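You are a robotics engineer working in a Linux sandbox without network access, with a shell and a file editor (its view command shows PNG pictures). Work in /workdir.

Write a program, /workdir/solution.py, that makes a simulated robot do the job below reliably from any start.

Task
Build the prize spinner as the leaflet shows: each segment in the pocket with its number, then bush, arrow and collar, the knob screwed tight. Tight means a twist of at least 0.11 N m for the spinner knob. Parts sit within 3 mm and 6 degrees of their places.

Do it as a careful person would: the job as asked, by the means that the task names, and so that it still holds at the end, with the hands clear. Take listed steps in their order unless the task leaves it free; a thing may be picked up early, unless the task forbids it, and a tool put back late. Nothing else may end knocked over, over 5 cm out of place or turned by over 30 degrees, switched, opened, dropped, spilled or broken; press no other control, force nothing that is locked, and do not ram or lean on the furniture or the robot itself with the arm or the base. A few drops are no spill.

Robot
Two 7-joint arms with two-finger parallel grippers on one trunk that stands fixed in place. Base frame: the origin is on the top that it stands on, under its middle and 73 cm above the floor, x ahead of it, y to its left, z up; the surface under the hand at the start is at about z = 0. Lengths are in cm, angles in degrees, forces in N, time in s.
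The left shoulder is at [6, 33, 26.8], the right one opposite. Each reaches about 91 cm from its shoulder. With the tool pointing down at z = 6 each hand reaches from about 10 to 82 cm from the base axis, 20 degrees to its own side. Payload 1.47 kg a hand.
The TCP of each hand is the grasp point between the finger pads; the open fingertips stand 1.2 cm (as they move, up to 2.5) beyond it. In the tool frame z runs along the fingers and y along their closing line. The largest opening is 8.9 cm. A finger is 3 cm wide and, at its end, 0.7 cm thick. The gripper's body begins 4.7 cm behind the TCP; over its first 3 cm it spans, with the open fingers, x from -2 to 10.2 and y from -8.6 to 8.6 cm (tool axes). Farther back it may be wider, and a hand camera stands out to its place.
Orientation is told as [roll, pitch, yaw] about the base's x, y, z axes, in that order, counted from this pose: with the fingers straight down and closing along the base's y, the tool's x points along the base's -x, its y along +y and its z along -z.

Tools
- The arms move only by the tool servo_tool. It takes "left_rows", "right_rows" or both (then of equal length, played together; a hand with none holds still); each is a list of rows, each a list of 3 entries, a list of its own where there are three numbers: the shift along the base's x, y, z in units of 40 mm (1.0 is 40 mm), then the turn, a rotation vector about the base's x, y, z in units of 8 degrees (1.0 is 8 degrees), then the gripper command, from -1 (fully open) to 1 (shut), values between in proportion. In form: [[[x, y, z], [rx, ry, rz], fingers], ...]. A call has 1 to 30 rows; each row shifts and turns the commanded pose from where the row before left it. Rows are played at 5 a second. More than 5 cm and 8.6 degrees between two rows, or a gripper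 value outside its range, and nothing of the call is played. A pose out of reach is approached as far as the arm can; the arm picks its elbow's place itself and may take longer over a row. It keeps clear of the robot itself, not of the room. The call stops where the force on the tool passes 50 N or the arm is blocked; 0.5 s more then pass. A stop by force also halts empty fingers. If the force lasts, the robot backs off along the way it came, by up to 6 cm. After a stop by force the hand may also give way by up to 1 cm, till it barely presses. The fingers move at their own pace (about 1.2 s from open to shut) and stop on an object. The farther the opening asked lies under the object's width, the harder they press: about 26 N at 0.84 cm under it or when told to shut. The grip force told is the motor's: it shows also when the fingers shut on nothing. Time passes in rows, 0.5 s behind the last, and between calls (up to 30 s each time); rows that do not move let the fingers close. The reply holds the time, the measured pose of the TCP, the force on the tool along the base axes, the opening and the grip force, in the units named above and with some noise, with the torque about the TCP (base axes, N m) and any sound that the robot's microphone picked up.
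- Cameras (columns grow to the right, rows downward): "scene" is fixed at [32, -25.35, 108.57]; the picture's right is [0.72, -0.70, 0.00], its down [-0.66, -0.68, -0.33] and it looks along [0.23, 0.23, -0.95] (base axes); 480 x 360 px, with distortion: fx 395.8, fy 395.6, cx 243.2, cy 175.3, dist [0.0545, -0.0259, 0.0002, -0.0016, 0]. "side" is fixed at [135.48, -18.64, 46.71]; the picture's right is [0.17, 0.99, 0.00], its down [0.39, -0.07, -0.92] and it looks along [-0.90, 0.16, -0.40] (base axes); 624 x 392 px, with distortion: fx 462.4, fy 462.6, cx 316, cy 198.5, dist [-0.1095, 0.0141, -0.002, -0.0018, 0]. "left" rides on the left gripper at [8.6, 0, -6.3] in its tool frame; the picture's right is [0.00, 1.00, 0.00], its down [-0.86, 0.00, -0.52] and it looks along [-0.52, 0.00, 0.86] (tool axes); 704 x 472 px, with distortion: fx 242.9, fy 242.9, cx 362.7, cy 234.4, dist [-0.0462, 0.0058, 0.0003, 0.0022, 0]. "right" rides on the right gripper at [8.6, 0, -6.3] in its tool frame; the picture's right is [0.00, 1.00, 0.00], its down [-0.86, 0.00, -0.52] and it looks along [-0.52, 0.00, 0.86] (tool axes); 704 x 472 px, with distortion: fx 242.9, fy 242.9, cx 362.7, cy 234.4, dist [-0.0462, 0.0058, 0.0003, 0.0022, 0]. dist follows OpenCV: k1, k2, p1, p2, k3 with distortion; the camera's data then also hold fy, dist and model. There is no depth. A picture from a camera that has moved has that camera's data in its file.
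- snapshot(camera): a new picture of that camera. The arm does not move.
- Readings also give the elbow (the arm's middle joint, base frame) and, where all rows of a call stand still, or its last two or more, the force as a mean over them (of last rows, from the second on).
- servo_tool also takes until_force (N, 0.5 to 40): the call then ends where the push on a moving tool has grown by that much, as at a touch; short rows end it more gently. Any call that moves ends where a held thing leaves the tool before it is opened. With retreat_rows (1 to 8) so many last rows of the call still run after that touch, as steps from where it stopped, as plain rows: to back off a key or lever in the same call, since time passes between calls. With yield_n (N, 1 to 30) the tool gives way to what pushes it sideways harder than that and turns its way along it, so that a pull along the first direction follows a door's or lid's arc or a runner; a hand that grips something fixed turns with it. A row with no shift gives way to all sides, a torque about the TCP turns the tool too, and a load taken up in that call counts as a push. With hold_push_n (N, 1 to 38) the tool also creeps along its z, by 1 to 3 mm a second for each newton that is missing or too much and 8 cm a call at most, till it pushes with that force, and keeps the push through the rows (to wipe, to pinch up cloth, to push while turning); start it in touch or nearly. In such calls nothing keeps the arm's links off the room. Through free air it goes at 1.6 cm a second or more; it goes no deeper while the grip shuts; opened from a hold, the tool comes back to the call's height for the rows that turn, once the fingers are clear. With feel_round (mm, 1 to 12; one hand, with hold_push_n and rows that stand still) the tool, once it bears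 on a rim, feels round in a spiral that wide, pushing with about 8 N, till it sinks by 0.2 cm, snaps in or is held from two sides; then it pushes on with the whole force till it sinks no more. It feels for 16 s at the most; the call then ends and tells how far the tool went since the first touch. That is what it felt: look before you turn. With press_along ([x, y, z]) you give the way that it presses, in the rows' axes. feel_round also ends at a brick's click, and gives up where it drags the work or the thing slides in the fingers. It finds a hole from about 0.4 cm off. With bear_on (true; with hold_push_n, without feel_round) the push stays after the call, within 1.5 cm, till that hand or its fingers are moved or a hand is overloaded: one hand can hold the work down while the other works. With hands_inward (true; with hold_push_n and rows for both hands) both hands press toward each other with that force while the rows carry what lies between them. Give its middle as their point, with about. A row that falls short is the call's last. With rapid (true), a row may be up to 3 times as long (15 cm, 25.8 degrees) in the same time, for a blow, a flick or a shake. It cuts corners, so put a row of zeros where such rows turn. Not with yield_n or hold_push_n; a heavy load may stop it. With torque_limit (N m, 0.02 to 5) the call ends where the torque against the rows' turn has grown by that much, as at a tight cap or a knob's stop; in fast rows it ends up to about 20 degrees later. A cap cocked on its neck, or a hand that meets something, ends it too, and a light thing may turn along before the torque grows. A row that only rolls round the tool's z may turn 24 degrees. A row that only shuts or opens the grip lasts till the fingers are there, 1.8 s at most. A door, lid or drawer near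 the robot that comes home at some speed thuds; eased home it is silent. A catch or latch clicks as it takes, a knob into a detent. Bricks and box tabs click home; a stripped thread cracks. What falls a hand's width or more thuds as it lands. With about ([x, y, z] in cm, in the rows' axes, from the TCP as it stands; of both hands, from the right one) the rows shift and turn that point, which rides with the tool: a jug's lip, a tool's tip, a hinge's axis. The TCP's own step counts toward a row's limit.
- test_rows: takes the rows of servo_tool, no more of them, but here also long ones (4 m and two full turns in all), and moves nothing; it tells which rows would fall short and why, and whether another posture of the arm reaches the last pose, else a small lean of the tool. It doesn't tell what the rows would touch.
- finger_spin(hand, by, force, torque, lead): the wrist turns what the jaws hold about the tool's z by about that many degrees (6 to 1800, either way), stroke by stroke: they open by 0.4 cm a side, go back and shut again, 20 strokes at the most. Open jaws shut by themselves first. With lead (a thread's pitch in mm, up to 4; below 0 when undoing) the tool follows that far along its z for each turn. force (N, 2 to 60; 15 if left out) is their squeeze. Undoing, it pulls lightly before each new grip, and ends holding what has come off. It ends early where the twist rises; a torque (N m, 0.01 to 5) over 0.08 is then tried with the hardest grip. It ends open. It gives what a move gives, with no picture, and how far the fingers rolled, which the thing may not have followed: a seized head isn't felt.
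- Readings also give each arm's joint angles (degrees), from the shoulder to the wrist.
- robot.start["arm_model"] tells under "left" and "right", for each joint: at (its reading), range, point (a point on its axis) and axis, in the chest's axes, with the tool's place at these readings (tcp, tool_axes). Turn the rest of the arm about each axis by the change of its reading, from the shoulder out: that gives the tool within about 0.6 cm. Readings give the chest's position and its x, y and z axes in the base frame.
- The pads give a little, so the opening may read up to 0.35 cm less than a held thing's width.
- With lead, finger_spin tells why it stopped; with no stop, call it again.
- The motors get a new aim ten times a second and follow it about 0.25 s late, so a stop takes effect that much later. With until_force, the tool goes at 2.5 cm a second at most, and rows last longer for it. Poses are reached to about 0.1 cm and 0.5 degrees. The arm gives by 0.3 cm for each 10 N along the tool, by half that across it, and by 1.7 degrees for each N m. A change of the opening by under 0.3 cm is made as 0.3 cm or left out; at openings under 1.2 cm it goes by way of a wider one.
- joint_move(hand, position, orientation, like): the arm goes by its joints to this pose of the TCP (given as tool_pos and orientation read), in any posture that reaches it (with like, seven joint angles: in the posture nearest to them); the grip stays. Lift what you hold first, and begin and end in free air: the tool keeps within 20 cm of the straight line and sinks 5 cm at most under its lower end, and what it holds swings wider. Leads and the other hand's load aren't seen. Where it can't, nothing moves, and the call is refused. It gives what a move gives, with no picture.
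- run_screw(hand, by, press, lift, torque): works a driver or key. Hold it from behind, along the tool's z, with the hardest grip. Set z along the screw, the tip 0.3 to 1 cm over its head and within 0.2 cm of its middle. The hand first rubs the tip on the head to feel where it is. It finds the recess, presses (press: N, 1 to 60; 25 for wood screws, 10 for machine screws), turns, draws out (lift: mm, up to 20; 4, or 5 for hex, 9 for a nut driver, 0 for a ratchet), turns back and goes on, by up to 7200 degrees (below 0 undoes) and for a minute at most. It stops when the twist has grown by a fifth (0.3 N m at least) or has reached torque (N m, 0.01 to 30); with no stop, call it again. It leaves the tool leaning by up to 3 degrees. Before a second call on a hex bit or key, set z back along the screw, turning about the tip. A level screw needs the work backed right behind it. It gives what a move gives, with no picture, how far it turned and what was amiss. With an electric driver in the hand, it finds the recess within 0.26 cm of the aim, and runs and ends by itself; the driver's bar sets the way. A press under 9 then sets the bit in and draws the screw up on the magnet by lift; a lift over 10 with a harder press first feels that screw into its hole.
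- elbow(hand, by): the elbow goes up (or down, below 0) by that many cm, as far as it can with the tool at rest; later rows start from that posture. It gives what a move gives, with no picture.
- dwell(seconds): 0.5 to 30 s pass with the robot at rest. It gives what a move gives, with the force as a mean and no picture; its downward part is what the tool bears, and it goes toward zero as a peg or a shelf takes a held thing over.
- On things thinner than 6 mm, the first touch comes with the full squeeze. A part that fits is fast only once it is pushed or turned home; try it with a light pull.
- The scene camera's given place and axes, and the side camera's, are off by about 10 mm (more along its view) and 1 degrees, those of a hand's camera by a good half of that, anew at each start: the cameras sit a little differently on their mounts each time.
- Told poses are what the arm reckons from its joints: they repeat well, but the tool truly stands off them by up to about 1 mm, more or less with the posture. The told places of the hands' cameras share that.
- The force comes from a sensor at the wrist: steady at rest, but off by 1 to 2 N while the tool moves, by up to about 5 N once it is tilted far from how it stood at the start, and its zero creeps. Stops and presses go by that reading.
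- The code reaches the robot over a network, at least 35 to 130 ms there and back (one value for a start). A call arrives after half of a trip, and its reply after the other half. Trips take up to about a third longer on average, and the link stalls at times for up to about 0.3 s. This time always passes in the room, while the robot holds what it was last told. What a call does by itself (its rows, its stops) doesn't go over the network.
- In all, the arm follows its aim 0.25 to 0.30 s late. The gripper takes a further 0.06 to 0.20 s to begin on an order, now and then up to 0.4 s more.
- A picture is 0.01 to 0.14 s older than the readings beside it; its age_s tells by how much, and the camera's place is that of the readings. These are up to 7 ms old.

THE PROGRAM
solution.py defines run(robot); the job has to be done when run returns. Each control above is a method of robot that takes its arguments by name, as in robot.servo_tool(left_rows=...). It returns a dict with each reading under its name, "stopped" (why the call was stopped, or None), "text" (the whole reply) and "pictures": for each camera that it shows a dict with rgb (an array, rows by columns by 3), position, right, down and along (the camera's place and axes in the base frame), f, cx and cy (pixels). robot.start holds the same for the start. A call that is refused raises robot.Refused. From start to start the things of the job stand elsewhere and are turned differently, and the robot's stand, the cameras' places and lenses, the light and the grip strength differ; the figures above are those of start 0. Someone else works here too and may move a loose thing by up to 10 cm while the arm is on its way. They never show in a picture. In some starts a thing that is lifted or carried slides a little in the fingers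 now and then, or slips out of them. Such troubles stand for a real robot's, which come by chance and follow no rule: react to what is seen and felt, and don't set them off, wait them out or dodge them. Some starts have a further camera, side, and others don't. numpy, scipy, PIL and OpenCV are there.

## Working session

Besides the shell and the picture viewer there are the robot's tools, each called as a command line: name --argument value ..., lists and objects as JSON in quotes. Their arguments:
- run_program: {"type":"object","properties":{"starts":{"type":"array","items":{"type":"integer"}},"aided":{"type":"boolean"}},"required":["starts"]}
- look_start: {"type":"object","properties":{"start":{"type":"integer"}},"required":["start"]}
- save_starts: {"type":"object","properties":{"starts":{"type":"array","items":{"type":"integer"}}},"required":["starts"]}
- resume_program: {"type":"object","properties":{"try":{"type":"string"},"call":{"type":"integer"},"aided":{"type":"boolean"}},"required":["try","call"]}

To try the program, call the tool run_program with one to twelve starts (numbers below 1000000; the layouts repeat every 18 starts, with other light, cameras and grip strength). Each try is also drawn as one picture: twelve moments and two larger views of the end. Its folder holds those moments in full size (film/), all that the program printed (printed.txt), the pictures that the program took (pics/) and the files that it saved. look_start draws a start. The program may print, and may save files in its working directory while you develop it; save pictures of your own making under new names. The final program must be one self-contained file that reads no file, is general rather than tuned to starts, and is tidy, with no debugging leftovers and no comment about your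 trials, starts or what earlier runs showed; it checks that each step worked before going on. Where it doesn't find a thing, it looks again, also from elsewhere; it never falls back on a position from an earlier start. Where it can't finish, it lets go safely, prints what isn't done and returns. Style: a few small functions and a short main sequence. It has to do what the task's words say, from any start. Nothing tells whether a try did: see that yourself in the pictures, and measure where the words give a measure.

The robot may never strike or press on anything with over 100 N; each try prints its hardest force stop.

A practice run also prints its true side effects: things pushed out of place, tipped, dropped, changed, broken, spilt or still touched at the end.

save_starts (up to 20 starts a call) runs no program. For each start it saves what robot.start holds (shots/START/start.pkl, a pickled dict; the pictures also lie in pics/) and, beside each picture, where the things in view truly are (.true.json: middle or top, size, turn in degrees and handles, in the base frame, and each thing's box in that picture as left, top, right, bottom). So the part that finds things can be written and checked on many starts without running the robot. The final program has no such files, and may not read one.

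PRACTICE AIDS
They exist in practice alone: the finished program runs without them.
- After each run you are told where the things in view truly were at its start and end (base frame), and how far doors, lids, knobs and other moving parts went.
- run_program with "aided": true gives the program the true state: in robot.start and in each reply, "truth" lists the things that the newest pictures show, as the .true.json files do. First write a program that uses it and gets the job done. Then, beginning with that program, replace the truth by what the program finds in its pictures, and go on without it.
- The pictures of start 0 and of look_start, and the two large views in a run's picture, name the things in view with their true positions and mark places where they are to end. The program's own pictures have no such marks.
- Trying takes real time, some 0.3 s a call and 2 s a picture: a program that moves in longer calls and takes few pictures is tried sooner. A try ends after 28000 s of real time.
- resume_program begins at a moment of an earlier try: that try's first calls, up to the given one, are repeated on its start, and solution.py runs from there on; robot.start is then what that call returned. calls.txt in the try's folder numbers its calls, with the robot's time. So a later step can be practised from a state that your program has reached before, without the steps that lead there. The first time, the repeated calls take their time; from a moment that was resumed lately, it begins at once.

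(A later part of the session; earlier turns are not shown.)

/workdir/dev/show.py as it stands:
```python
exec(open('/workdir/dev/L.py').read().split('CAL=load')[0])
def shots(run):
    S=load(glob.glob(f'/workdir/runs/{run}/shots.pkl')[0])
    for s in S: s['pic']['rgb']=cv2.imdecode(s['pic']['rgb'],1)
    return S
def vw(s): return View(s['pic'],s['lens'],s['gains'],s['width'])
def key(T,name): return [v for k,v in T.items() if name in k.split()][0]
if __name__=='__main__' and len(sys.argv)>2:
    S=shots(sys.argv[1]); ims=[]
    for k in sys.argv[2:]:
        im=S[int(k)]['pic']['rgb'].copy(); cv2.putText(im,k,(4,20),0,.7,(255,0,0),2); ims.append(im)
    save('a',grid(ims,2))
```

run_program --starts '[300,301,302,303]' --aided true

```text
start 300: the program ran to its end; ended at 1098 s after 725 calls; force stops 0; side effects: none; picture: runs/032_start300/film.png
truly, at the start (base frame, cm): red spinner segment middle [66.5, 13.6, 2.0], turned 6.0 degrees; yellow spinner segment middle [29.5, 2.0, 2.0], turned -8.0 degrees; blue spinner segment middle [77.0, 13.6, 2.0], turned 4.0 degrees; orange spinner segment middle [19.0, 2.0, 2.0], turned 7.0 degrees; green spinner segment middle [66.5, 2.1, 2.0], turned -5.0 degrees; pink spinner segment middle [29.5, 13.5, 2.0], turned 8.0 degrees; teal spinner segment middle [13.5, 16.2, 1.9], turned 18.0 degrees; purple spinner segment middle [77.0, 2.1, 2.0], turned 3.0 degrees; spinner bush middle [32.0, -7.7, 2.0], turned 0.0 degrees; spinner arrow middle [75.7, -13.2, 1.4], turned 1.0 degrees; spinner collar middle [25.7, -6.0, 1.4], turned 91.0 degrees; spinner knob middle [24.6, -12.3, 1.8], turned -27.0 degrees; favour jar lid middle [40.0, 31.5, 8.1], turned -180.0 degrees; favour jar middle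 [40.0, 31.5, 4.3], turned -180.0 degrees; kraft party bag middle [24.0, 31.5, 5.9]; leaflet middle [66.0, 31.1, 13.3], turned 0.0 degrees
truly, at the end (base frame, cm): red spinner segment middle [48.0, 11.0, 3.4], turned 0.0 degrees; yellow spinner segment middle [52.8, 9.0, 3.4], turned -45.0 degrees; blue spinner segment middle [54.8, 4.3, 3.4], turned -90.0 degrees; orange spinner segment middle [52.8, -0.5, 3.4], turned -135.0 degrees; green spinner segment middle [48.0, -2.5, 3.4], turned 179.0 degrees; pink spinner segment middle [43.2, -0.5, 3.4], turned 135.0 degrees; teal spinner segment middle [41.3, 4.3, 3.4], turned 90.0 degrees; purple spinner segment middle [43.3, 9.1, 3.4], turned 45.0 degrees; spinner bush middle [48.1, 4.3, 4.0], turned 154.0 degrees; spinner arrow middle [49.2, 4.3, 5.8], turned 0.0 degrees; spinner collar middle [48.0, 4.3, 7.0], turned 78.0 degrees; spinner knob middle [48.0, 4.3, 8.5], turned 76.0 degrees; favour jar lid middle [40.0, 31.5, 8.1], turned -180.0 degrees; kraft party bag middle [24.0, 31.5, 5.9]; favour jar middle [40.0, 31.5, 4.3], turned -180.0 degrees

start 301: the program ran to its end; ended at 1109 s after 711 calls; force stops 0; side effects: none; picture: runs/032_start301/film.png
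truly, at the start (base frame, cm): red spinner segment middle [66.5, 13.6, 2.0], turned 6.0 degrees; yellow spinner segment middle [29.5, 2.0, 2.0], turned -8.0 degrees; blue spinner segment middle [82.2, 11.9, 2.0], turned 91.0 degrees; orange spinner segment middle [14.9, 4.1, 2.0], turned 3.0 degrees; green spinner segment middle [66.5, 2.1, 2.0], turned -5.0 degrees; pink spinner segment middle [29.5, 13.5, 2.0], turned 8.0 degrees; teal spinner segment middle [14.6, 20.6, 1.8], turned -130.0 degrees; purple spinner segment middle [77.0, 2.1, 2.0], turned 3.0 degrees; spinner bush middle [27.2, -15.2, 1.0], turned -8.0 degrees; spinner arrow middle [70.7, -7.2, 1.6], turned 0.0 degrees; spinner collar middle [15.2, -11.5, 1.4], turned -128.0 degrees; spinner knob middle [21.4, -8.0, 1.8], turned -80.0 degrees; favour jar lid middle [40.0, 31.5, 8.1], turned -180.0 degrees; favour jar middle [40.0, 31.5, 4.3], turned -180.0 degrees; kraft party bag middle [24.0, 31.5, 5.9]; prize spinner base middle [48.0, 3.8, 4.7], turned 0.0 degrees
truly, at the end (base frame, cm): red spinner segment middle [47.5, 11.4, 3.4], turned 1.0 degrees; yellow spinner segment middle [52.2, 9.5, 3.4], turned -44.0 degrees; blue spinner segment middle [54.3, 4.8, 3.4], turned -88.0 degrees; orange spinner segment middle [52.4, 0.0, 3.4], turned -134.0 degrees; green spinner segment middle [47.7, -2.1, 3.4], turned -179.0 degrees; pink spinner segment middle [42.9, -0.2, 3.4], turned 136.0 degrees; teal spinner segment middle [40.7, 4.5, 3.4], turned 90.0 degrees; purple spinner segment middle [42.7, 9.3, 3.4], turned 46.0 degrees; spinner bush middle [47.6, 4.6, 4.0], turned 161.0 degrees; spinner arrow middle [48.8, 4.6, 5.8], turned 1.0 degrees; spinner collar middle [47.6, 4.6, 7.0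], turned -109.0 degrees; spinner knob middle [47.6, 4.6, 8.5], turned 6.0 degrees; favour jar lid middle [40.0, 31.5, 8.1], turned -180.0 degrees; kraft party bag middle [24.0, 31.5, 5.9]; favour jar middle [40.0, 31.5, 4.3], turned -180.0 degrees
truly, parts that move: second chair seat turns from 0 (shut) to 360 (open) degrees: 0 at the start, 0 to 0 on the way, 0 at the end

start 302: the program ran to its end; ended at 1147 s after 735 calls; force stops 0; side effects: none; picture: runs/032_start302/film.png
truly, at the start (base frame, cm): red spinner segment middle [66.5, 13.6, 2.0], turned 6.0 degrees; yellow spinner segment middle [29.5, 2.0, 2.0], turned -8.0 degrees; blue spinner segment middle [82.5, 14.9, 1.9], turned -105.0 degrees; orange spinner segment middle [14.2, 3.5, 2.0], turned -70.0 degrees; green spinner segment middle [66.5, 2.1, 2.0], turned -5.0 degrees; pink spinner segment middle [29.5, 13.5, 2.0], turned 8.0 degrees; teal spinner segment middle [14.5, 15.4, 2.0], turned -25.0 degrees; purple spinner segment middle [82.3, 1.3, 2.0], turned -4.0 degrees; spinner bush middle [14.4, -5.6, 2.0], turned 138.0 degrees; spinner arrow middle [70.7, -7.2, 1.6], turned 0.0 degrees; spinner collar middle [28.7, -6.3, 1.4], turned -135.0 degrees; spinner knob middle [22.1, -11.6, 1.8], turned -91.0 degrees; favour jar lid middle [40.0, 31.5, 8.1], turned -180.0 degrees; prize spinner base middle [48.0, 3.8, 4.7], turned 0.0 degrees; spinner kit board middle [48.0, 3.3, 0.5], turned 0.0 degrees; favour jar middle [40.0, 31.5, 4.3], turned -180.0 degrees
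truly, at the end (base frame, cm): red spinner segment middle [48.0, 11.1, 3.4], turned 0.0 degrees; yellow spinner segment middle [52.8, 9.1, 3.4], turned -45.0 degrees; blue spinner segment middle [54.8, 4.2, 3.4], turned -90.0 degrees; orange spinner segment middle [52.8, -0.5, 3.4], turned -135.0 degrees; green spinner segment middle [48.0, -2.5, 3.4], turned -180.0 degrees; pink spinner segment middle [43.2, -0.4, 3.4], turned 135.0 degrees; teal spinner segment middle [41.3, 4.3, 3.4], turned 90.0 degrees; purple spinner segment middle [43.2, 9.1, 3.4], turned 45.0 degrees; spinner bush middle [48.0, 4.3, 4.0], turned 122.0 degrees; spinner arrow middle [49.2, 4.4, 5.8], turned 0.0 degrees; spinner collar middle [48.1, 4.3, 7.0], turned -135.0 degrees; spinner knob middle [48.0, 4.3, 8.5], turned 97.0 degrees; favour jar lid middle [40.0, 31.5, 8.1], turned -180.0 degrees; kraft party bag middle [24.0, 31.5, 5.9]; favour jar middle [40.0, 31.5, 4.3], turned -180.0 degrees
truly, parts that move: second chair seat turns from 0 (shut) to 360 (open) degrees: 0 at the start, 0 to 0 on the way, 0 at the end

start 303: the program ran to its end; ended at 1108 s after 706 calls; force stops 0; side effects: none; picture: runs/032_start303/film.png
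truly, at the start (base frame, cm): red spinner segment middle [66.5, 13.6, 2.0], turned 6.0 degrees; yellow spinner segment middle [18.5, 5.8, 2.0], turned 167.0 degrees; blue spinner segment middle [77.0, 13.6, 2.0], turned 4.0 degrees; orange spinner segment middle [13.7, -6.4, 2.0], turned -86.0 degrees; green spinner segment middle [66.5, 2.1, 2.0], turned -5.0 degrees; pink spinner segment middle [29.5, 13.5, 2.0], turned 8.0 degrees; teal spinner segment middle [14.4, 18.1, 2.0], turned -82.0 degrees; purple spinner segment middle [79.7, 2.2, 2.0], turned 81.0 degrees; spinner bush middle [26.1, 5.2, 2.0], turned 89.0 degrees; spinner arrow middle [70.7, -7.2, 1.6], turned 0.0 degrees; spinner collar middle [25.8, -14.0, 0.9], turned -174.0 degrees; spinner knob middle [21.2, -10.3, 1.8], turned -1.0 degrees; favour jar lid middle [40.0, 31.5, 8.1], turned -180.0 degrees; kraft party bag middle [24.0, 31.5, 5.9]; favour jar middle [40.0, 31.5, 4.3], turned -180.0 degrees; prize spinner base middle [48.0, 3.8, 4.7], turned 0.0 degrees
truly, at the end (base frame, cm): red spinner segment middle [47.9, 11.0, 3.4], turned 0.0 degrees; yellow spinner segment middle [52.7, 9.0, 3.4], turned -45.0 degrees; blue spinner segment middle [54.7, 4.3, 3.4], turned -90.0 degrees; orange spinner segment middle [52.7, -0.6, 3.4], turned -135.0 degrees; green spinner segment middle [47.9, -2.6, 3.4], turned 179.0 degrees; pink spinner segment middle [43.1, -0.5, 3.4], turned 135.0 degrees; teal spinner segment middle [41.2, 4.2, 3.4], turned 90.0 degrees; purple spinner segment middle [43.1, 9.0, 3.4], turned 45.0 degrees; spinner bush middle [48.0, 4.2, 4.0], turned 121.0 degrees; spinner arrow middle [49.2, 4.2, 5.8], turned 0.0 degrees; spinner collar middle [47.9, 4.2, 7.0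], turned -69.0 degrees; spinner knob middle [47.9, 4.3, 8.5], turned 70.0 degrees; favour jar lid middle [40.0, 31.5, 8.1], turned -180.0 degrees; kraft party bag middle [24.0, 31.5, 5.9]; favour jar middle [40.0, 31.5, 4.3], turned -180.0 degrees
```

```bash
cd /workdir && for d in runs/032_*; do echo "== $d"; grep -h "INJECT\|LIES\|TROUBLE\|STOP\|Error" $d/log.txt | grep -v "injected\|STOP finger" | cut -c1-130; done
```

```text
== runs/032_start300
[149s #104 p28] INJECT yellow segment 0.59 [34.99  9.86  4.35]
[174s #119 p31] LIES yellow segment [33.8, 9.5, 2.8] 23 seen [33.96  9.23  1.95] 23.08
[268s #196 p50] INJECT orange segment 0.86 [42.73 -3.22  4.62]
[284s #207 p53] LIES orange segment [42.6, -3.3, 4.0] 0 seen [42.45 -3.33  3.15] 1.72
[519s #392 p101] INJECT bush 0.9 [42.19  4.68  8.62]
[552s #417 p108] LIES bush [43.9, 5.5, 3.9] 90 seen [43.86  5.43  3.78] 91.75
[552s #417 p108] TROUBLE no hand can get at the bush; trying again
[575s #431 p112] LIES bush [43.9, 5.5, 3.9] 90 seen [43.84  5.43  3.79] 89.24
[611s #455 p117] LIES bush [33.4, -1.9, 2.0] 180 seen [33.38 -2.03  2.  ] 0.0
[673s #502 p129] INJECT arrow 0.72 [57.86 -1.93  7.8 ]
[699s #522 p136] LIES arrow [58.9, -2.1, 3.6] 0 seen [57.73 -2.33  3.57] 0.24
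[754s #568 p149] INJECT collar 0.28 [31.11 -3.17  5.8 ]
[782s #587 p156] LIES collar [30.5, -2.5, 1.4] 0 seen [30.54 -2.52  1.4 ] 0.0
[840s #630 p167] INJECT knob 0.74 [31.99 -9.42  6.57]
[868s #652 p174] LIES knob [31.8, -9.4, 1.8] 0 seen [31.89 -9.47  1.8 ] 0.0
== runs/032_start301
[268s #191 p49] INJECT green segment 0.36 [62.19 -3.18  4.15]
[286s #203 p52] LIES green segment [61.6, -3.1, 2.0] 0 seen [61.43 -3.26  1.2 ] 0.0
[347s #250 p62] INJECT pink segment 0.38 [35.07  8.02  5.03]
[372s #265 p65] LIES pink segment [34.6, 7.9, 3.4] 22 seen [35.14  7.72  2.72] 21.44
[532s #386 p95] INJECT bush 0.43 [37.13 -9.91  4.7 ]
[553s #400 p99] LIES bush [37.5, -12.0, 1.9] 90 seen [ 37.47 -11.94   1.91] 91.13
[588s #424 p104] LIES bush [37.1, -7.6, 2.0] 0 seen [37.11 -7.56  2.  ] 0.0
[644s #468 p115] INJECT arrow 0.63 [58.14 -1.15  7.92]
[679s #495 p125] LIES arrow [60.6, -4.0, 1.6] 0 seen [59.69 -4.79  1.6 ] 0.0
[687s #501 p126] TROUBLE the fingers met something on their way to the arrow; trying again
[703s #513 p130] LIES arrow [60.6, -4.0, 1.6] 0 seen [59.68 -4.8   1.6 ] 0.0
[765s #559 p141] INJECT collar 0.46 [ 17.62 -12.04   3.96]
[788s #572 p145] LIES collar [17.7, -12.1, 1.4] 0 seen [ 17.63 -12.1    1.4 ] 0.0
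[850s #619 p156] INJECT knob 0.67 [27.92 -5.83  6.09]
[880s #641 p163] LIES knob [27.8, -5.9, 1.8] 0 seen [27.82 -5.87  1.8 ] 0.0
== runs/032_start302
[338s #244 p63] INJECT pink segment 0.3 [34.16  9.01  4.91]
[363s #259 p66] LIES pink segment [33.9, 9.5, 3.2] 18 seen [34.25  9.08  2.46] 17.13
[421s #303 p76] INJECT teal segment 0.85 [36.53  3.93  4.55]
[447s #318 p79] LIES teal segment [35.3, 4.4, 3.9] 29 seen [35.84  4.26  3.19] 29.5
[555s #395 p98] INJECT bush 0.61 [33.47  4.64  8.94]
[590s #421 p105] LIES bush [33.4, 4.6, 2.0] 0 seen [33.48  4.55  2.  ] 0.0
[654s #467 p116] INJECT arrow 0.42 [65.14 -1.19  5.95]
[671s #481 p120] LIES arrow [66.1, -1.8, 2.7] 8 seen [65.05 -1.23  2.86] 7.77
[731s #529 p134] INJECT collar 0.99 [46.63 -0.18  9.04]
[762s #550 p141] LIES collar [46.5, -0.3, 3.4] 0 seen [46.51 -0.31  3.29] 1.13
[799s #574 p146] LIES collar [59.4, -7.4, 1.4] 0 seen [59.44 -7.47  1.4 ] 0.0
[862s #622 p158] INJECT knob 0.93 [45.06 -4.23  8.31]
[894s #645 p165] LIES knob [44.9, -4.1, 3.8] 0 seen [44.97 -4.18  3.63] 5.73
[922s #666 p170] LIES knob [59.4, -7.4, 1.8] 0 seen [59.48 -7.38  1.8 ] 0.0
== runs/032_start303
[142s #96 p25] TROUBLE the fingers missed the yellow segment; trying again
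[226s #158 p39] INJECT blue segment 0.7 [62.08  5.49  4.23]
[253s #173 p42] LIES blue segment [63.1, 5.1, 3.4] 12 seen [62.68  4.82  2.64] 11.41
[487s #351 p89] INJECT purple segment 0.21 [75.    6.08  4.09]
[503s #362 p92] LIES purple segment [75.6, 6.5, 2.0] 0 seen [75.72  6.34  1.2 ] 0.0
[567s #410 p104] INJECT bush 0.7 [38.49  0.06  7.65]
[603s #433 p111] LIES bush [38.4, 0.1, 4.0] 0 seen [38.39  0.05  3.93] 0.9
[665s #478 p122] INJECT arrow 0.36 [63.44 -3.19  6.57]
[689s #497 p129] LIES arrow [64.7, -3.3, 2.7] 9 seen [63.44 -3.26  2.85] 8.79
[752s #542 p141] INJECT collar 0.11 [ 26.06 -14.08   3.64]
[780s #562 p148] LIES collar [28.1, -18.3, 0.5] 0 seen [ 27.98 -18.31   0.5 ] 0.0
[848s #613 p160] INJECT knob 0.22 [ 23.66 -10.92   4.35]
[871s #627 p164] LIES knob [23.7, -10.8, 1.8] 0 seen [ 23.64 -10.8    1.8 ] 0.0
```

```bash
cd /workdir && grep -B4 -A8 "missed the yellow" runs/032_start303/log.txt | cut -c1-170; echo; grep -B4 -A8 "met something" runs/032_start301/log.txt | cut -c1-170; python3 dev/show.py runs/032_start303 22 23 24 25 26 27 2>&1 | tail -2
```

```text
[124s #84 p22] seated red segment [-0.02  0.04  0.  ] [ 0.  -0.  -0.1]
[132s #89 p24] recognise yellow segment 0.94 [18.54  5.9   0.84] 0.23
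[132s #89 p24] plan yellow segment left True tilt 0 [0.   0.   3.33] [52.58  8.85  2.3 ] 0.0
[138s #93 p25] pre 0.94 [-0.01 -0.09  0.01]
[142s #96 p25] TROUBLE the fingers missed the yellow segment; trying again
[154s #103 p26] find_base 0.85 [47.9   4.21  1.08] 0.08
[167s #111 p28] recognise yellow segment 0.88 [19.1   2.94  0.92] 0.67
[167s #111 p28] plan yellow segment left True tilt 0 [ 0.   -0.    3.33] [52.52  8.84  2.3 ] 0.0
[173s #115 p29] pre 0.96 [-0.04 -0.07 -0.  ]
[177s #119 p30] picked 1.36 0.9 [0.02 0.02 3.33] [-0.   -0.    3.33] [-0.45  0.6  -0.38] TRUE ([0.0, -0.0, 2.2], 0)
[184s #124 p31] align 0.92 0.92 hold change [-0.07 -0.    0.02] [-1.19 -2.23  1.79] TRUE ([0.2, -0.1, 2.3], 3)
[184s #124 p31]    base 0.78 [47.93  4.24  0.93] [ 0.09 -0.06  0.03]
[184s #124 p31]    miss [ 0.19 -0.02] [ 2.24 -1.57  1.87]

[679s #495 p125] recognise arrow 0.84 [59.68 -4.79  0.87] 0.44
[679s #495 p125] LIES arrow [60.6, -4.0, 1.6] 0 seen [59.69 -4.79  1.6 ] 0.0
[679s #495 p125] plan arrow right True tilt 10 [ 1.3  -0.    2.91] [48.01  4.25  5.1 ] 0.0
[684s #499 p126] pre 0.94 [-0.   -0.05 -0.01]
[687s #501 p126] TROUBLE the fingers met something on their way to the arrow; trying again
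[694s #506 p127] find_base 0.91 [47.64  4.66  1.02] 1.04
[703s #513 p130] recognise arrow 0.88 [59.68 -4.79  0.91] 0.65
[703s #513 p130] LIES arrow [60.6, -4.0, 1.6] 0 seen [59.68 -4.8   1.6 ] 0.0
[703s #513 p130] plan arrow left True tilt 10 [ 0.4  -0.    2.97] [47.64  4.66  5.1 ] 0.0
[712s #519 p131] pre 0.95 [ 0.09 -0.04 -0.01]
[717s #523 p132] picked 2.39 0.93 [0.15 0.04 2.93] [ 0.12 -0.    2.99] [-0.61 -0.22 -0.33] TRUE ([1.2, -0.1, 2.0], 0)
[722s #528 p133] align 0.9 0.9 hold change [-0.  0. -0.] [-0.09 -0.09  0.02] TRUE ([1.2, -0.1, 2.0], 1)
[722s #528 p133]    base 0.87 [47.64  4.66  0.93] [0.04 0.08 1.04]
           ~~~~~~~~~~~~~~~~~~~~~~~~~~~~~~~~~~~~~~~~~~~^^^
IndexError: list index out of range
```

```bash
cd /workdir && dev/final.sh | tail -1 && cmp solution.py bak/final2.py && echo same
```

```text
1351 lines; []
same
```

run_program --starts '[206,207,208,209,210,211,212,213,214,215,216,217]'

```text
start 206: the program ran to its end; ended at 863 s after 545 calls; force stops 0; side effects: none; picture: runs/033_start206/film.png
truly, at the start (base frame, cm): red spinner segment middle [66.5, 13.5, 2.0], turned 6.0 degrees; yellow spinner segment middle [29.5, 2.0, 2.0], turned -8.0 degrees; blue spinner segment middle [77.0, 13.5, 2.0], turned 4.0 degrees; orange spinner segment middle [12.5, 2.8, 1.7], turned -139.0 degrees; green spinner segment middle [66.5, 2.0, 2.0], turned -5.0 degrees; pink spinner segment middle [29.5, 13.5, 2.0], turned 8.0 degrees; teal spinner segment middle [16.4, 15.1, 2.0], turned -69.0 degrees; purple spinner segment middle [81.7, 2.3, 2.0], turned 58.0 degrees; spinner bush middle [20.1, -11.2, 2.0], turned -88.0 degrees; spinner arrow middle [70.7, -7.2, 1.6], turned 0.0 degrees; spinner collar middle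 [25.2, -10.4, 1.4], turned -81.0 degrees; spinner knob middle [14.6, -9.9, 1.8], turned -31.0 degrees; favour jar lid middle [40.0, 31.5, 8.1], turned 180.0 degrees; prize spinner base middle [48.0, 3.8, 4.7], turned 0.0 degrees; spinner kit board middle [48.0, 3.3, 0.5], turned 0.0 degrees; kraft party bag middle [24.0, 31.5, 5.9]
truly, at the end (base frame, cm): red spinner segment middle [48.0, 11.0, 3.4], turned -1.0 degrees; yellow spinner segment middle [52.8, 9.1, 3.4], turned -45.0 degrees; blue spinner segment middle [54.9, 4.3, 3.4], turned -90.0 degrees; orange spinner segment middle [52.8, -0.5, 3.4], turned -135.0 degrees; green spinner segment middle [48.1, -2.5, 3.4], turned 180.0 degrees; pink spinner segment middle [43.2, -0.5, 3.4], turned 135.0 degrees; teal spinner segment middle [41.3, 4.3, 3.4], turned 90.0 degrees; purple spinner segment middle [43.1, 9.1, 3.4], turned 45.0 degrees; spinner bush middle [48.1, 4.3, 4.0], turned -59.0 degrees; spinner arrow middle [49.2, 4.3, 5.8], turned 0.0 degrees; spinner collar middle [48.0, 4.3, 7.0], turned -92.0 degrees; spinner knob middle [48.0, 4.3, 8.5], turned 61.0 degrees; favour jar lid middle [40.0, 31.5, 8.1], turned 180.0 degrees; kraft party bag middle [24.0, 31.5, 5.9]; favour jar middle [40.0, 31.5, 4.3], turned -180.0 degrees

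start 207: the program ran to its end; ended at 844 s after 530 calls; force stops 0; side effects: none; picture: runs/033_start207/film.png
truly, at the start (base frame, cm): red spinner segment middle [66.5, 13.5, 2.0], turned 6.0 degrees; yellow spinner segment middle [29.5, 2.0, 2.0], turned -8.0 degrees; blue spinner segment middle [79.4, 14.1, 2.0], turned 3.0 degrees; orange spinner segment middle [16.1, -0.7, 2.0], turned 44.0 degrees; green spinner segment middle [66.5, 2.0, 2.0], turned -5.0 degrees; pink spinner segment middle [29.5, 13.5, 2.0], turned 8.0 degrees; teal spinner segment middle [19.0, 13.5, 2.0], turned -6.0 degrees; purple spinner segment middle [77.0, 2.0, 2.0], turned 3.0 degrees; spinner bush middle [24.9, -15.4, 1.0], turned 16.0 degrees; spinner arrow middle [70.7, -7.2, 1.6], turned 0.0 degrees; spinner collar middle [28.8, -8.0, 1.4], turned 73.0 degrees; spinner knob middle [19.2, -11.4, 1.8], turned -49.0 degrees; prize spinner base middle [48.0, 3.8, 4.7], turned 0.0 degrees; spinner kit board middle [48.0, 3.3, 0.5], turned 0.0 degrees; favour jar lid middle [40.0, 31.5, 8.1], turned 180.0 degrees; kraft party bag middle [24.0, 31.5, 5.9]
truly, at the end (base frame, cm): red spinner segment middle [48.1, 11.0, 3.4], turned -1.0 degrees; yellow spinner segment middle [52.9, 9.1, 3.4], turned -46.0 degrees; blue spinner segment middle [54.8, 4.2, 3.4], turned -91.0 degrees; orange spinner segment middle [52.7, -0.5, 3.4], turned -136.0 degrees; green spinner segment middle [47.9, -2.5, 3.4], turned 180.0 degrees; pink spinner segment middle [43.1, -0.5, 3.4], turned 135.0 degrees; teal spinner segment middle [41.1, 4.3, 3.4], turned 90.0 degrees; purple spinner segment middle [43.3, 9.1, 3.4], turned 44.0 degrees; spinner bush middle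 [47.9, 4.3, 4.0], turned -168.0 degrees; spinner arrow middle [49.2, 4.3, 5.8], turned 0.0 degrees; spinner collar middle [48.0, 4.3, 7.0], turned 64.0 degrees; spinner knob middle [48.0, 4.3, 8.5], turned 32.0 degrees; favour jar lid middle [40.0, 31.5, 8.1], turned 180.0 degrees; kraft party bag middle [24.0, 31.5, 5.9]; favour jar middle [40.0, 31.5, 4.3], turned -180.0 degrees
truly, parts that move: second chair seat turns from 0 (shut) to 360 (open) degrees: 0 at the start, 0 to 0 on the way, 0 at the end

start 208: the program ran to its end; ended at 856 s after 543 calls; force stops 0; side effects: none; picture: runs/033_start208/film.png
truly, at the start (base frame, cm): red spinner segment middle [66.5, 13.6, 2.0], turned 6.0 degrees; yellow spinner segment middle [29.5, 2.0, 2.0], turned -8.0 degrees; blue spinner segment middle [77.0, 13.6, 2.0], turned 4.0 degrees; orange spinner segment middle [19.0, 2.0, 2.0], turned 7.0 degrees; green spinner segment middle [66.5, 2.1, 2.0], turned -5.0 degrees; pink spinner segment middle [29.5, 13.5, 2.0], turned 8.0 degrees; teal spinner segment middle [15.7, 17.1, 2.0], turned 61.0 degrees; purple spinner segment middle [77.0, 2.1, 2.0], turned 3.0 degrees; spinner bush middle [27.4, -8.1, 2.0], turned 98.0 degrees; spinner arrow middle [70.7, -7.2, 1.6], turned 0.0 degrees; spinner collar middle [14.2, -6.9, 1.4], turned 36.0 degrees; spinner knob middle [26.9, -13.6, 1.5], turned -68.0 degrees; favour jar lid middle [40.0, 31.5, 8.1], turned -180.0 degrees; favour jar middle [40.0, 31.5, 4.3], turned -180.0 degrees; prize spinner base middle [48.0, 3.8, 4.7], turned 0.0 degrees; kraft party bag middle [24.0, 31.5, 5.9]
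truly, at the end (base frame, cm): red spinner segment middle [48.0, 11.1, 3.4], turned 0.0 degrees; yellow spinner segment middle [52.8, 9.1, 3.4], turned -45.0 degrees; blue spinner segment middle [54.8, 4.3, 3.4], turned -90.0 degrees; orange spinner segment middle [52.8, -0.4, 3.4], turned -135.0 degrees; green spinner segment middle [48.0, -2.5, 3.4], turned 180.0 degrees; pink spinner segment middle [43.2, -0.5, 3.4], turned 136.0 degrees; teal spinner segment middle [41.2, 4.3, 3.4], turned 90.0 degrees; purple spinner segment middle [43.2, 9.1, 3.4], turned 45.0 degrees; spinner bush middle [48.1, 4.3, 4.0], turned 88.0 degrees; spinner arrow middle [49.3, 4.3, 5.8], turned 0.0 degrees; spinner collar middle [48.0, 4.3, 7.0], turned 30.0 degrees; spinner knob middle [48.0, 4.3, 8.5], turned 40.0 degrees; favour jar lid middle [40.0, 31.5, 8.1], turned -180.0 degrees; kraft party bag middle [24.0, 31.5, 5.9]; favour jar middle [40.0, 31.5, 4.3], turned -180.0 degrees

start 209: the program ran to its end; ended at 844 s after 541 calls; force stops 0; side effects: none; picture: runs/033_start209/film.png
truly, at the start (base frame, cm): red spinner segment middle [66.5, 13.6, 2.0], turned 6.0 degrees; yellow spinner segment middle [29.5, 2.0, 2.0], turned -8.0 degrees; blue spinner segment middle [77.8, 10.2, 2.0], turned -101.0 degrees; orange spinner segment middle [16.9, 1.3, 2.0], turned -4.0 degrees; green spinner segment middle [66.5, 2.1, 2.0], turned -5.0 degrees; pink spinner segment middle [29.5, 13.5, 2.0], turned 8.0 degrees; teal spinner segment middle [19.0, 13.5, 2.0], turned -6.0 degrees; purple spinner segment middle [83.5, -1.3, 1.8], turned 86.0 degrees; spinner bush middle [25.2, -5.6, 2.0], turned -177.0 degrees; spinner arrow middle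 [69.1, -14.6, 1.4], turned -122.0 degrees; spinner collar middle [19.7, -13.3, 1.1], turned -7.0 degrees; spinner knob middle [24.4, -11.4, 1.8], turned 125.0 degrees; favour jar lid middle [40.0, 31.5, 8.1], turned -180.0 degrees; favour jar middle [40.0, 31.5, 4.3], turned -180.0 degrees; kraft party bag middle [24.0, 31.5, 5.9]; leaflet middle [66.2, 31.2, 13.3], turned -1.0 degrees
truly, at the end (base frame, cm): red spinner segment middle [48.0, 11.4, 3.4], turned -3.0 degrees; yellow spinner segment middle [52.7, 9.3, 3.4], turned -48.0 degrees; blue spinner segment middle [54.4, 4.4, 3.4], turned -92.0 degrees; orange spinner segment middle [52.2, -0.4, 3.4], turned -138.0 degrees; green spinner segment middle [47.4, -2.1, 3.4], turned 177.0 degrees; pink spinner segment middle [42.7, 0.1, 3.4], turned 132.0 degrees; teal spinner segment middle [40.9, 5.0, 3.4], turned 88.0 degrees; purple spinner segment middle [43.1, 9.6, 3.4], turned 42.0 degrees; spinner bush middle [47.7, 4.7, 4.0], turned -177.0 degrees; spinner arrow middle [48.8, 4.6, 5.8], turned -3.0 degrees; spinner collar middle [47.7, 4.7, 7.0], turned 56.0 degrees; spinner knob middle [47.7, 4.7, 8.5], turned -173.0 degrees; favour jar lid middle [40.0, 31.5, 8.1], turned -180.0 degrees; kraft party bag middle [24.0, 31.5, 5.9]; favour jar middle [40.0, 31.5, 4.3], turned -180.0 degrees

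start 210: the program ran to its end; ended at 898 s after 577 calls; force stops 0; side effects: none; picture: runs/033_start210/film.png
truly, at the start (base frame, cm): red spinner segment middle [66.5, 13.6, 2.0], turned 6.0 degrees; yellow spinner segment middle [29.5, 2.0, 2.0], turned -8.0 degrees; blue spinner segment middle [77.0, 13.6, 2.0], turned 4.0 degrees; orange spinner segment middle [19.0, 2.0, 2.0], turned 7.0 degrees; green spinner segment middle [66.5, 2.1, 2.0], turned -5.0 degrees; pink spinner segment middle [29.5, 13.5, 2.0], turned 8.0 degrees; teal spinner segment middle [13.5, 16.2, 1.9], turned 18.0 degrees; purple spinner segment middle [77.0, 2.1, 2.0], turned 3.0 degrees; spinner bush middle [32.0, -7.7, 2.0], turned 0.0 degrees; spinner arrow middle [75.7, -13.2, 1.4], turned 1.0 degrees; spinner collar middle [25.7, -6.0, 1.4], turned 91.0 degrees; spinner knob middle [24.6, -12.3, 1.8], turned -27.0 degrees; favour jar lid middle [40.0, 31.5, 8.1], turned -180.0 degrees; prize spinner base middle [48.0, 3.8, 4.7], turned 0.0 degrees; spinner kit board middle [48.0, 3.3, 0.5], turned 0.0 degrees; kraft party bag middle [24.0, 31.5, 5.9]
truly, at the end (base frame, cm): red spinner segment middle [48.0, 11.0, 3.4], turned -1.0 degrees; yellow spinner segment middle [52.8, 9.1, 3.4], turned -45.0 degrees; blue spinner segment middle [54.7, 4.3, 3.4], turned -91.0 degrees; orange spinner segment middle [52.8, -0.5, 3.4], turned -135.0 degrees; green spinner segment middle [47.9, -2.6, 3.4], turned -180.0 degrees; pink spinner segment middle [43.2, -0.5, 3.4], turned 136.0 degrees; teal spinner segment middle [41.3, 4.2, 3.4], turned 90.0 degrees; purple spinner segment middle [43.2, 9.0, 3.4], turned 45.0 degrees; spinner bush middle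 [48.0, 4.3, 4.0], turned -2.0 degrees; spinner arrow middle [49.2, 4.3, 5.8], turned 0.0 degrees; spinner collar middle [48.0, 4.3, 7.0], turned 90.0 degrees; spinner knob middle [48.0, 4.3, 8.5], turned 58.0 degrees; favour jar lid middle [40.0, 31.5, 8.1], turned -180.0 degrees; kraft party bag middle [24.0, 31.5, 5.9]; favour jar middle [40.0, 31.5, 4.3], turned -180.0 degrees
the blue segment is no longer where it was; trying again
the orange segment slipped out of the fingers; trying again
the orange segment slipped out of the fingers; trying again

start 211: the program ran to its end; ended at 876 s after 544 calls; force stops 0; side effects: none; picture: runs/033_start211/film.png
truly, at the start (base frame, cm): red spinner segment middle [66.5, 13.6, 2.0], turned 6.0 degrees; yellow spinner segment middle [29.5, 2.0, 2.0], turned -8.0 degrees; blue spinner segment middle [82.2, 11.9, 2.0], turned 91.0 degrees; orange spinner segment middle [14.9, 4.1, 2.0], turned 3.0 degrees; green spinner segment middle [66.5, 2.1, 2.0], turned -5.0 degrees; pink spinner segment middle [29.5, 13.5, 2.0], turned 8.0 degrees; teal spinner segment middle [14.6, 20.6, 1.8], turned -130.0 degrees; purple spinner segment middle [77.0, 2.1, 2.0], turned 3.0 degrees; spinner bush middle [27.2, -15.2, 1.0], turned -8.0 degrees; spinner arrow middle [70.7, -7.2, 1.6], turned 0.0 degrees; spinner collar middle [15.2, -11.5, 1.4], turned -128.0 degrees; spinner knob middle [21.4, -8.0, 1.8], turned -80.0 degrees; favour jar lid middle [40.0, 31.5, 8.1], turned -180.0 degrees; favour jar middle [40.0, 31.5, 4.3], turned -180.0 degrees; prize spinner base middle [48.0, 3.8, 4.7], turned 0.0 degrees; kraft party bag middle [24.0, 31.5, 5.9]
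truly, at the end (base frame, cm): red spinner segment middle [48.0, 11.0, 3.4], turned 0.0 degrees; yellow spinner segment middle [52.8, 9.0, 3.4], turned -45.0 degrees; blue spinner segment middle [54.7, 4.2, 3.4], turned -90.0 degrees; orange spinner segment middle [52.8, -0.5, 3.4], turned -135.0 degrees; green spinner segment middle [48.0, -2.5, 3.4], turned -180.0 degrees; pink spinner segment middle [43.2, -0.5, 3.4], turned 135.0 degrees; teal spinner segment middle [41.2, 4.2, 3.4], turned 90.0 degrees; purple spinner segment middle [43.2, 9.0, 3.4], turned 45.0 degrees; spinner bush middle [48.1, 4.2, 4.0], turned -77.0 degrees; spinner arrow middle [49.2, 4.3, 5.8], turned 0.0 degrees; spinner collar middle [48.0, 4.2, 7.0], turned -167.0 degrees; spinner knob middle [48.0, 4.3, 8.5], turned -11.0 degrees; favour jar lid middle [40.0, 31.5, 8.1], turned -180.0 degrees; kraft party bag middle [24.0, 31.5, 5.9]; favour jar middle [40.0, 31.5, 4.3], turned -180.0 degrees
truly, parts that move: second chair seat turns from 0 (shut) to 360 (open) degrees: 0 at the start, 0 to 0 on the way, 0 at the end

start 212: the program ran to its end; ended at 847 s after 513 calls; force stops 0; side effects: none; picture: runs/033_start212/film.png
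truly, at the start (base frame, cm): red spinner segment middle [66.5, 13.5, 2.0], turned 6.0 degrees; yellow spinner segment middle [29.5, 2.0, 2.0], turned -8.0 degrees; blue spinner segment middle [82.5, 14.8, 1.9], turned -105.0 degrees; orange spinner segment middle [14.2, 3.5, 2.0], turned -70.0 degrees; green spinner segment middle [66.5, 2.0, 2.0], turned -5.0 degrees; pink spinner segment middle [29.5, 13.5, 2.0], turned 8.0 degrees; teal spinner segment middle [14.5, 15.4, 2.0], turned -25.0 degrees; purple spinner segment middle [82.3, 1.2, 2.0], turned -4.0 degrees; spinner bush middle [14.4, -5.6, 2.0], turned 138.0 degrees; spinner arrow middle [70.7, -7.2, 1.6], turned 0.0 degrees; spinner collar middle [28.7, -6.3, 1.4], turned -135.0 degrees; spinner knob middle [22.1, -11.6, 1.8], turned -91.0 degrees; favour jar lid middle [40.0, 31.5, 8.1], turned 180.0 degrees; favour jar middle [40.0, 31.5, 4.3], turned -180.0 degrees; kraft party bag middle [24.0, 31.5, 5.9]; prize spinner base middle [48.0, 3.8, 4.7], turned 0.0 degrees
truly, at the end (base frame, cm): red spinner segment middle [48.0, 11.2, 3.4], turned -1.0 degrees; yellow spinner segment middle [52.8, 9.1, 3.4], turned -46.0 degrees; blue spinner segment middle [54.7, 4.3, 3.4], turned -91.0 degrees; orange spinner segment middle [52.7, -0.6, 3.4], turned -136.0 degrees; green spinner segment middle [47.9, -2.5, 3.4], turned 179.0 degrees; pink spinner segment middle [43.1, -0.4, 3.4], turned 134.0 degrees; teal spinner segment middle [41.1, 4.5, 3.4], turned 89.0 degrees; purple spinner segment middle [43.2, 9.2, 3.4], turned 44.0 degrees; spinner bush middle [47.9, 4.4, 4.0], turned 112.0 degrees; spinner arrow middle [49.1, 4.3, 5.8], turned -1.0 degrees; spinner collar middle [47.9, 4.4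, 7.0], turned -136.0 degrees; spinner knob middle [47.9, 4.4, 8.5], turned 18.0 degrees; favour jar lid middle [40.0, 31.5, 8.1], turned 180.0 degrees; kraft party bag middle [24.0, 31.5, 5.9]; favour jar middle [40.0, 31.5, 4.3], turned -180.0 degrees
truly, parts that move: second chair seat turns from 0 (shut) to 360 (open) degrees: 0 at the start, 0 to 0 on the way, 0 at the end
the blue segment slipped out of the fingers; trying again

start 213: the program ran to its end; ended at 861 s after 548 calls; force stops 0; side effects: none; picture: runs/033_start213/film.png
truly, at the start (base frame, cm): red spinner segment middle [66.5, 13.5, 2.0], turned 6.0 degrees; yellow spinner segment middle [18.5, 5.8, 2.0], turned 167.0 degrees; blue spinner segment middle [77.0, 13.5, 2.0], turned 4.0 degrees; orange spinner segment middle [13.7, -6.4, 2.0], turned -86.0 degrees; green spinner segment middle [66.5, 2.0, 2.0], turned -5.0 degrees; pink spinner segment middle [29.5, 13.5, 2.0], turned 8.0 degrees; teal spinner segment middle [14.4, 18.1, 2.0], turned -82.0 degrees; purple spinner segment middle [79.7, 2.1, 2.0], turned 81.0 degrees; spinner bush middle [26.1, 5.2, 2.0], turned 89.0 degrees; spinner arrow middle [70.7, -7.2, 1.6], turned 0.0 degrees; spinner collar middle [25.8, -14.0, 0.9], turned -174.0 degrees; spinner knob middle [21.2, -10.3, 1.8], turned -2.0 degrees; favour jar lid middle [40.0, 31.5, 8.1], turned 180.0 degrees; favour jar middle [40.0, 31.5, 4.3], turned -180.0 degrees; prize spinner base middle [48.0, 3.8, 4.7], turned 0.0 degrees; kraft party bag middle [24.0, 31.5, 5.9]
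truly, at the end (base frame, cm): red spinner segment middle [48.0, 11.0, 3.4], turned 0.0 degrees; yellow spinner segment middle [52.8, 9.0, 3.4], turned -45.0 degrees; blue spinner segment middle [54.9, 4.2, 3.4], turned -90.0 degrees; orange spinner segment middle [52.8, -0.6, 3.4], turned -135.0 degrees; green spinner segment middle [48.0, -2.5, 3.4], turned 179.0 degrees; pink spinner segment middle [43.2, -0.5, 3.4], turned 135.0 degrees; teal spinner segment middle [41.3, 4.3, 3.4], turned 90.0 degrees; purple spinner segment middle [43.3, 9.1, 3.4], turned 44.0 degrees; spinner bush middle [48.1, 4.3, 4.0], turned 103.0 degrees; spinner arrow middle [49.2, 4.3, 5.8], turned 0.0 degrees; spinner collar middle [48.0, 4.3, 7.0], turned -45.0 degrees; spinner knob middle [48.0, 4.3, 8.5], turned 115.0 degrees; favour jar lid middle [40.0, 31.5, 8.1], turned 180.0 degrees; kraft party bag middle [24.0, 31.5, 5.9]; favour jar middle [40.0, 31.5, 4.3], turned -180.0 degrees

start 214: the program ran to its end; ended at 851 s after 527 calls; force stops 0; side effects: none; picture: runs/033_start214/film.png
truly, at the start (base frame, cm): red spinner segment middle [66.5, 13.5, 2.0], turned 6.0 degrees; yellow spinner segment middle [29.5, 2.0, 2.0], turned -8.0 degrees; blue spinner segment middle [79.8, 13.1, 2.0], turned 169.0 degrees; orange spinner segment middle [15.8, 1.6, 2.0], turned -116.0 degrees; green spinner segment middle [66.5, 2.0, 2.0], turned -5.0 degrees; pink spinner segment middle [29.5, 13.5, 2.0], turned 8.0 degrees; teal spinner segment middle [13.5, 17.3, 1.9], turned -167.0 degrees; purple spinner segment middle [77.0, 2.0, 2.0], turned 3.0 degrees; spinner bush middle [22.3, 10.9, 2.0], turned -63.0 degrees; spinner arrow middle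 [70.7, -7.2, 1.6], turned 0.0 degrees; spinner collar middle [24.5, -6.0, 1.4], turned 104.0 degrees; spinner knob middle [13.2, -7.7, 1.5], turned 69.0 degrees; favour jar lid middle [40.0, 31.5, 8.1], turned 180.0 degrees; favour jar middle [40.0, 31.5, 4.3], turned -180.0 degrees; prize spinner base middle [48.0, 3.8, 4.7], turned 0.0 degrees; kraft party bag middle [24.0, 31.5, 5.9]
truly, at the end (base frame, cm): red spinner segment middle [47.9, 11.0, 3.4], turned -1.0 degrees; yellow spinner segment middle [52.7, 9.0, 3.4], turned -46.0 degrees; blue spinner segment middle [54.7, 4.2, 3.4], turned -90.0 degrees; orange spinner segment middle [52.7, -0.6, 3.4], turned -135.0 degrees; green spinner segment middle [47.9, -2.6, 3.4], turned -180.0 degrees; pink spinner segment middle [43.1, -0.6, 3.4], turned 134.0 degrees; teal spinner segment middle [41.2, 4.2, 3.4], turned 90.0 degrees; purple spinner segment middle [43.1, 8.9, 3.4], turned 45.0 degrees; spinner bush middle [47.9, 4.2, 4.0], turned -77.0 degrees; spinner arrow middle [49.1, 4.2, 5.8], turned 0.0 degrees; spinner collar middle [47.9, 4.1, 7.0], turned 109.0 degrees; spinner knob middle [47.9, 4.2, 8.5], turned 76.0 degrees; favour jar lid middle [40.0, 31.5, 8.1], turned 180.0 degrees; kraft party bag middle [24.0, 31.5, 5.9]; favour jar middle [40.0, 31.5, 4.3], turned -180.0 degrees
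truly, parts that move: second chair seat turns from 0 (shut) to 360 (open) degrees: 0 at the start, 0 to 0 on the way, 0 at the end

start 215: the program ran to its end; ended at 901 s after 562 calls; force stops 0; side effects: none; picture: runs/033_start215/film.png
truly, at the start (base frame, cm): red spinner segment middle [66.5, 13.5, 2.0], turned 6.0 degrees; yellow spinner segment middle [29.5, 2.0, 2.0], turned -8.0 degrees; blue spinner segment middle [77.0, 13.5, 2.0], turned 4.0 degrees; orange spinner segment middle [16.0, 2.2, 2.0], turned -4.0 degrees; green spinner segment middle [66.5, 2.0, 2.0], turned -5.0 degrees; pink spinner segment middle [29.5, 13.5, 2.0], turned 8.0 degrees; teal spinner segment middle [19.0, 13.5, 2.0], turned -6.0 degrees; purple spinner segment middle [77.0, 2.0, 2.0], turned 3.0 degrees; spinner bush middle [21.2, -14.1, 1.5], turned -81.0 degrees; spinner arrow middle [76.1, -14.9, 1.4], turned -86.0 degrees; spinner collar middle [28.9, -12.6, 1.4], turned -141.0 degrees; spinner knob middle [14.2, -10.1, 1.8], turned 179.0 degrees; favour jar lid middle [40.0, 31.5, 8.1], turned 180.0 degrees; favour jar middle [40.0, 31.5, 4.3], turned -180.0 degrees; prize spinner base middle [48.0, 3.8, 4.7], turned 0.0 degrees; spinner kit board middle [48.0, 3.3, 0.5], turned 0.0 degrees
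truly, at the end (base frame, cm): red spinner segment middle [48.0, 10.9, 3.4], turned -1.0 degrees; yellow spinner segment middle [52.8, 9.0, 3.4], turned -46.0 degrees; blue spinner segment middle [54.8, 4.1, 3.4], turned -90.0 degrees; orange spinner segment middle [52.7, -0.6, 3.4], turned -135.0 degrees; green spinner segment middle [48.0, -2.5, 3.4], turned 180.0 degrees; pink spinner segment middle [43.2, -0.5, 3.4], turned 135.0 degrees; teal spinner segment middle [41.2, 4.2, 3.4], turned 90.0 degrees; purple spinner segment middle [43.2, 9.0, 3.4], turned 45.0 degrees; spinner bush middle [48.0, 4.2, 4.0], turned 178.0 degrees; spinner arrow middle [49.2, 4.2, 5.8], turned 0.0 degrees; spinner collar middle [48.0, 4.2, 7.0], turned -151.0 degrees; spinner knob middle [48.0, 4.2, 8.5], turned -85.0 degrees; favour jar lid middle [40.0, 31.5, 8.1], turned 180.0 degrees; kraft party bag middle [24.0, 31.5, 5.9]; favour jar middle [40.0, 31.5, 4.3], turned -180.0 degrees
the green segment is no longer where it was; trying again

start 216: the program ran to its end; ended at 886 s after 562 calls; force stops 0; side effects: none; picture: runs/033_start216/film.png
truly, at the start (base frame, cm): red spinner segment middle [66.5, 13.6, 2.0], turned 6.0 degrees; yellow spinner segment middle [29.5, 2.0, 2.0], turned -8.0 degrees; blue spinner segment middle [77.0, 13.6, 2.0], turned 4.0 degrees; orange spinner segment middle [19.0, 2.0, 2.0], turned 7.0 degrees; green spinner segment middle [66.5, 2.1, 2.0], turned -5.0 degrees; pink spinner segment middle [29.5, 13.5, 2.0], turned 8.0 degrees; teal spinner segment middle [17.3, 13.4, 2.0], turned -158.0 degrees; purple spinner segment middle [79.8, 1.7, 2.0], turned 88.0 degrees; spinner bush middle [12.4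, -7.0, 1.0], turned -85.0 degrees; spinner arrow middle [75.2, -14.1, 1.4], turned -32.0 degrees; spinner collar middle [25.0, -12.6, 1.4], turned -112.0 degrees; spinner knob middle [19.3, -8.7, 1.8], turned 101.0 degrees; favour jar lid middle [40.0, 31.5, 8.1], turned -180.0 degrees; kraft party bag middle [24.0, 31.5, 5.9]; favour jar middle [40.0, 31.5, 4.3], turned -180.0 degrees; prize spinner base middle [48.0, 3.8, 4.7], turned 0.0 degrees
truly, at the end (base frame, cm): red spinner segment middle [48.0, 11.1, 3.4], turned 0.0 degrees; yellow spinner segment middle [52.8, 9.1, 3.4], turned -45.0 degrees; blue spinner segment middle [54.9, 4.2, 3.4], turned -90.0 degrees; orange spinner segment middle [52.8, -0.4, 3.4], turned -135.0 degrees; green spinner segment middle [48.0, -2.4, 3.4], turned 180.0 degrees; pink spinner segment middle [43.2, -0.5, 3.4], turned 135.0 degrees; teal spinner segment middle [41.2, 4.3, 3.4], turned 90.0 degrees; purple spinner segment middle [43.2, 9.1, 3.4], turned 45.0 degrees; spinner bush middle [48.0, 4.3, 4.0], turned -92.0 degrees; spinner arrow middle [49.2, 4.3, 5.8], turned 0.0 degrees; spinner collar middle [48.0, 4.3, 7.0], turned -107.0 degrees; spinner knob middle [48.0, 4.3, 8.5], turned -141.0 degrees; favour jar lid middle [40.0, 31.5, 8.1], turned -180.0 degrees; kraft party bag middle [24.0, 31.5, 5.9]; favour jar middle [40.0, 31.5, 4.3], turned -180.0 degrees

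start 217: the program ran to its end; ended at 859 s after 545 calls; force stops 0; side effects: none; picture: runs/033_start217/film.png
truly, at the start (base frame, cm): red spinner segment middle [66.5, 13.6, 2.0], turned 6.0 degrees; yellow spinner segment middle [29.5, 2.0, 2.0], turned -8.0 degrees; blue spinner segment middle [77.0, 13.6, 2.0], turned 4.0 degrees; orange spinner segment middle [19.0, 2.0, 2.0], turned 7.0 degrees; green spinner segment middle [66.5, 2.1, 2.0], turned -5.0 degrees; pink spinner segment middle [29.5, 13.5, 2.0], turned 8.0 degrees; teal spinner segment middle [15.9, 19.4, 2.0], turned -69.0 degrees; purple spinner segment middle [81.7, 1.5, 2.0], turned 77.0 degrees; spinner bush middle [23.7, -15.3, 1.0], turned -172.0 degrees; spinner arrow middle [70.7, -7.2, 1.6], turned 0.0 degrees; spinner collar middle [17.4, 10.2, 1.4], turned 92.0 degrees; spinner knob middle [13.4, -8.4, 1.6], turned 25.0 degrees; favour jar lid middle [40.0, 31.5, 8.1], turned -180.0 degrees; favour jar middle [40.0, 31.5, 4.3], turned -180.0 degrees; kraft party bag middle [24.0, 31.5, 5.9]; leaflet middle [66.0, 31.1, 13.3], turned 0.0 degrees
truly, at the end (base frame, cm): red spinner segment middle [48.0, 11.1, 3.4], turned -1.0 degrees; yellow spinner segment middle [52.7, 9.1, 3.4], turned -45.0 degrees; blue spinner segment middle [54.8, 4.2, 3.4], turned -90.0 degrees; orange spinner segment middle [52.8, -0.4, 3.4], turned -135.0 degrees; green spinner segment middle [48.0, -2.4, 3.4], turned 180.0 degrees; pink spinner segment middle [43.2, -0.4, 3.4], turned 135.0 degrees; teal spinner segment middle [41.3, 4.3, 3.4], turned 90.0 degrees; purple spinner segment middle [43.2, 9.1, 3.4], turned 45.0 degrees; spinner bush middle [48.0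, 4.3, 4.0], turned 167.0 degrees; spinner arrow middle [49.2, 4.4, 5.8], turned 0.0 degrees; spinner collar middle [48.0, 4.3, 7.0], turned 87.0 degrees; spinner knob middle [48.0, 4.3, 8.5], turned 49.0 degrees; favour jar lid middle [40.0, 31.5, 8.1], turned -180.0 degrees; kraft party bag middle [24.0, 31.5, 5.9]; favour jar middle [40.0, 31.5, 4.3], turned -180.0 degrees
```

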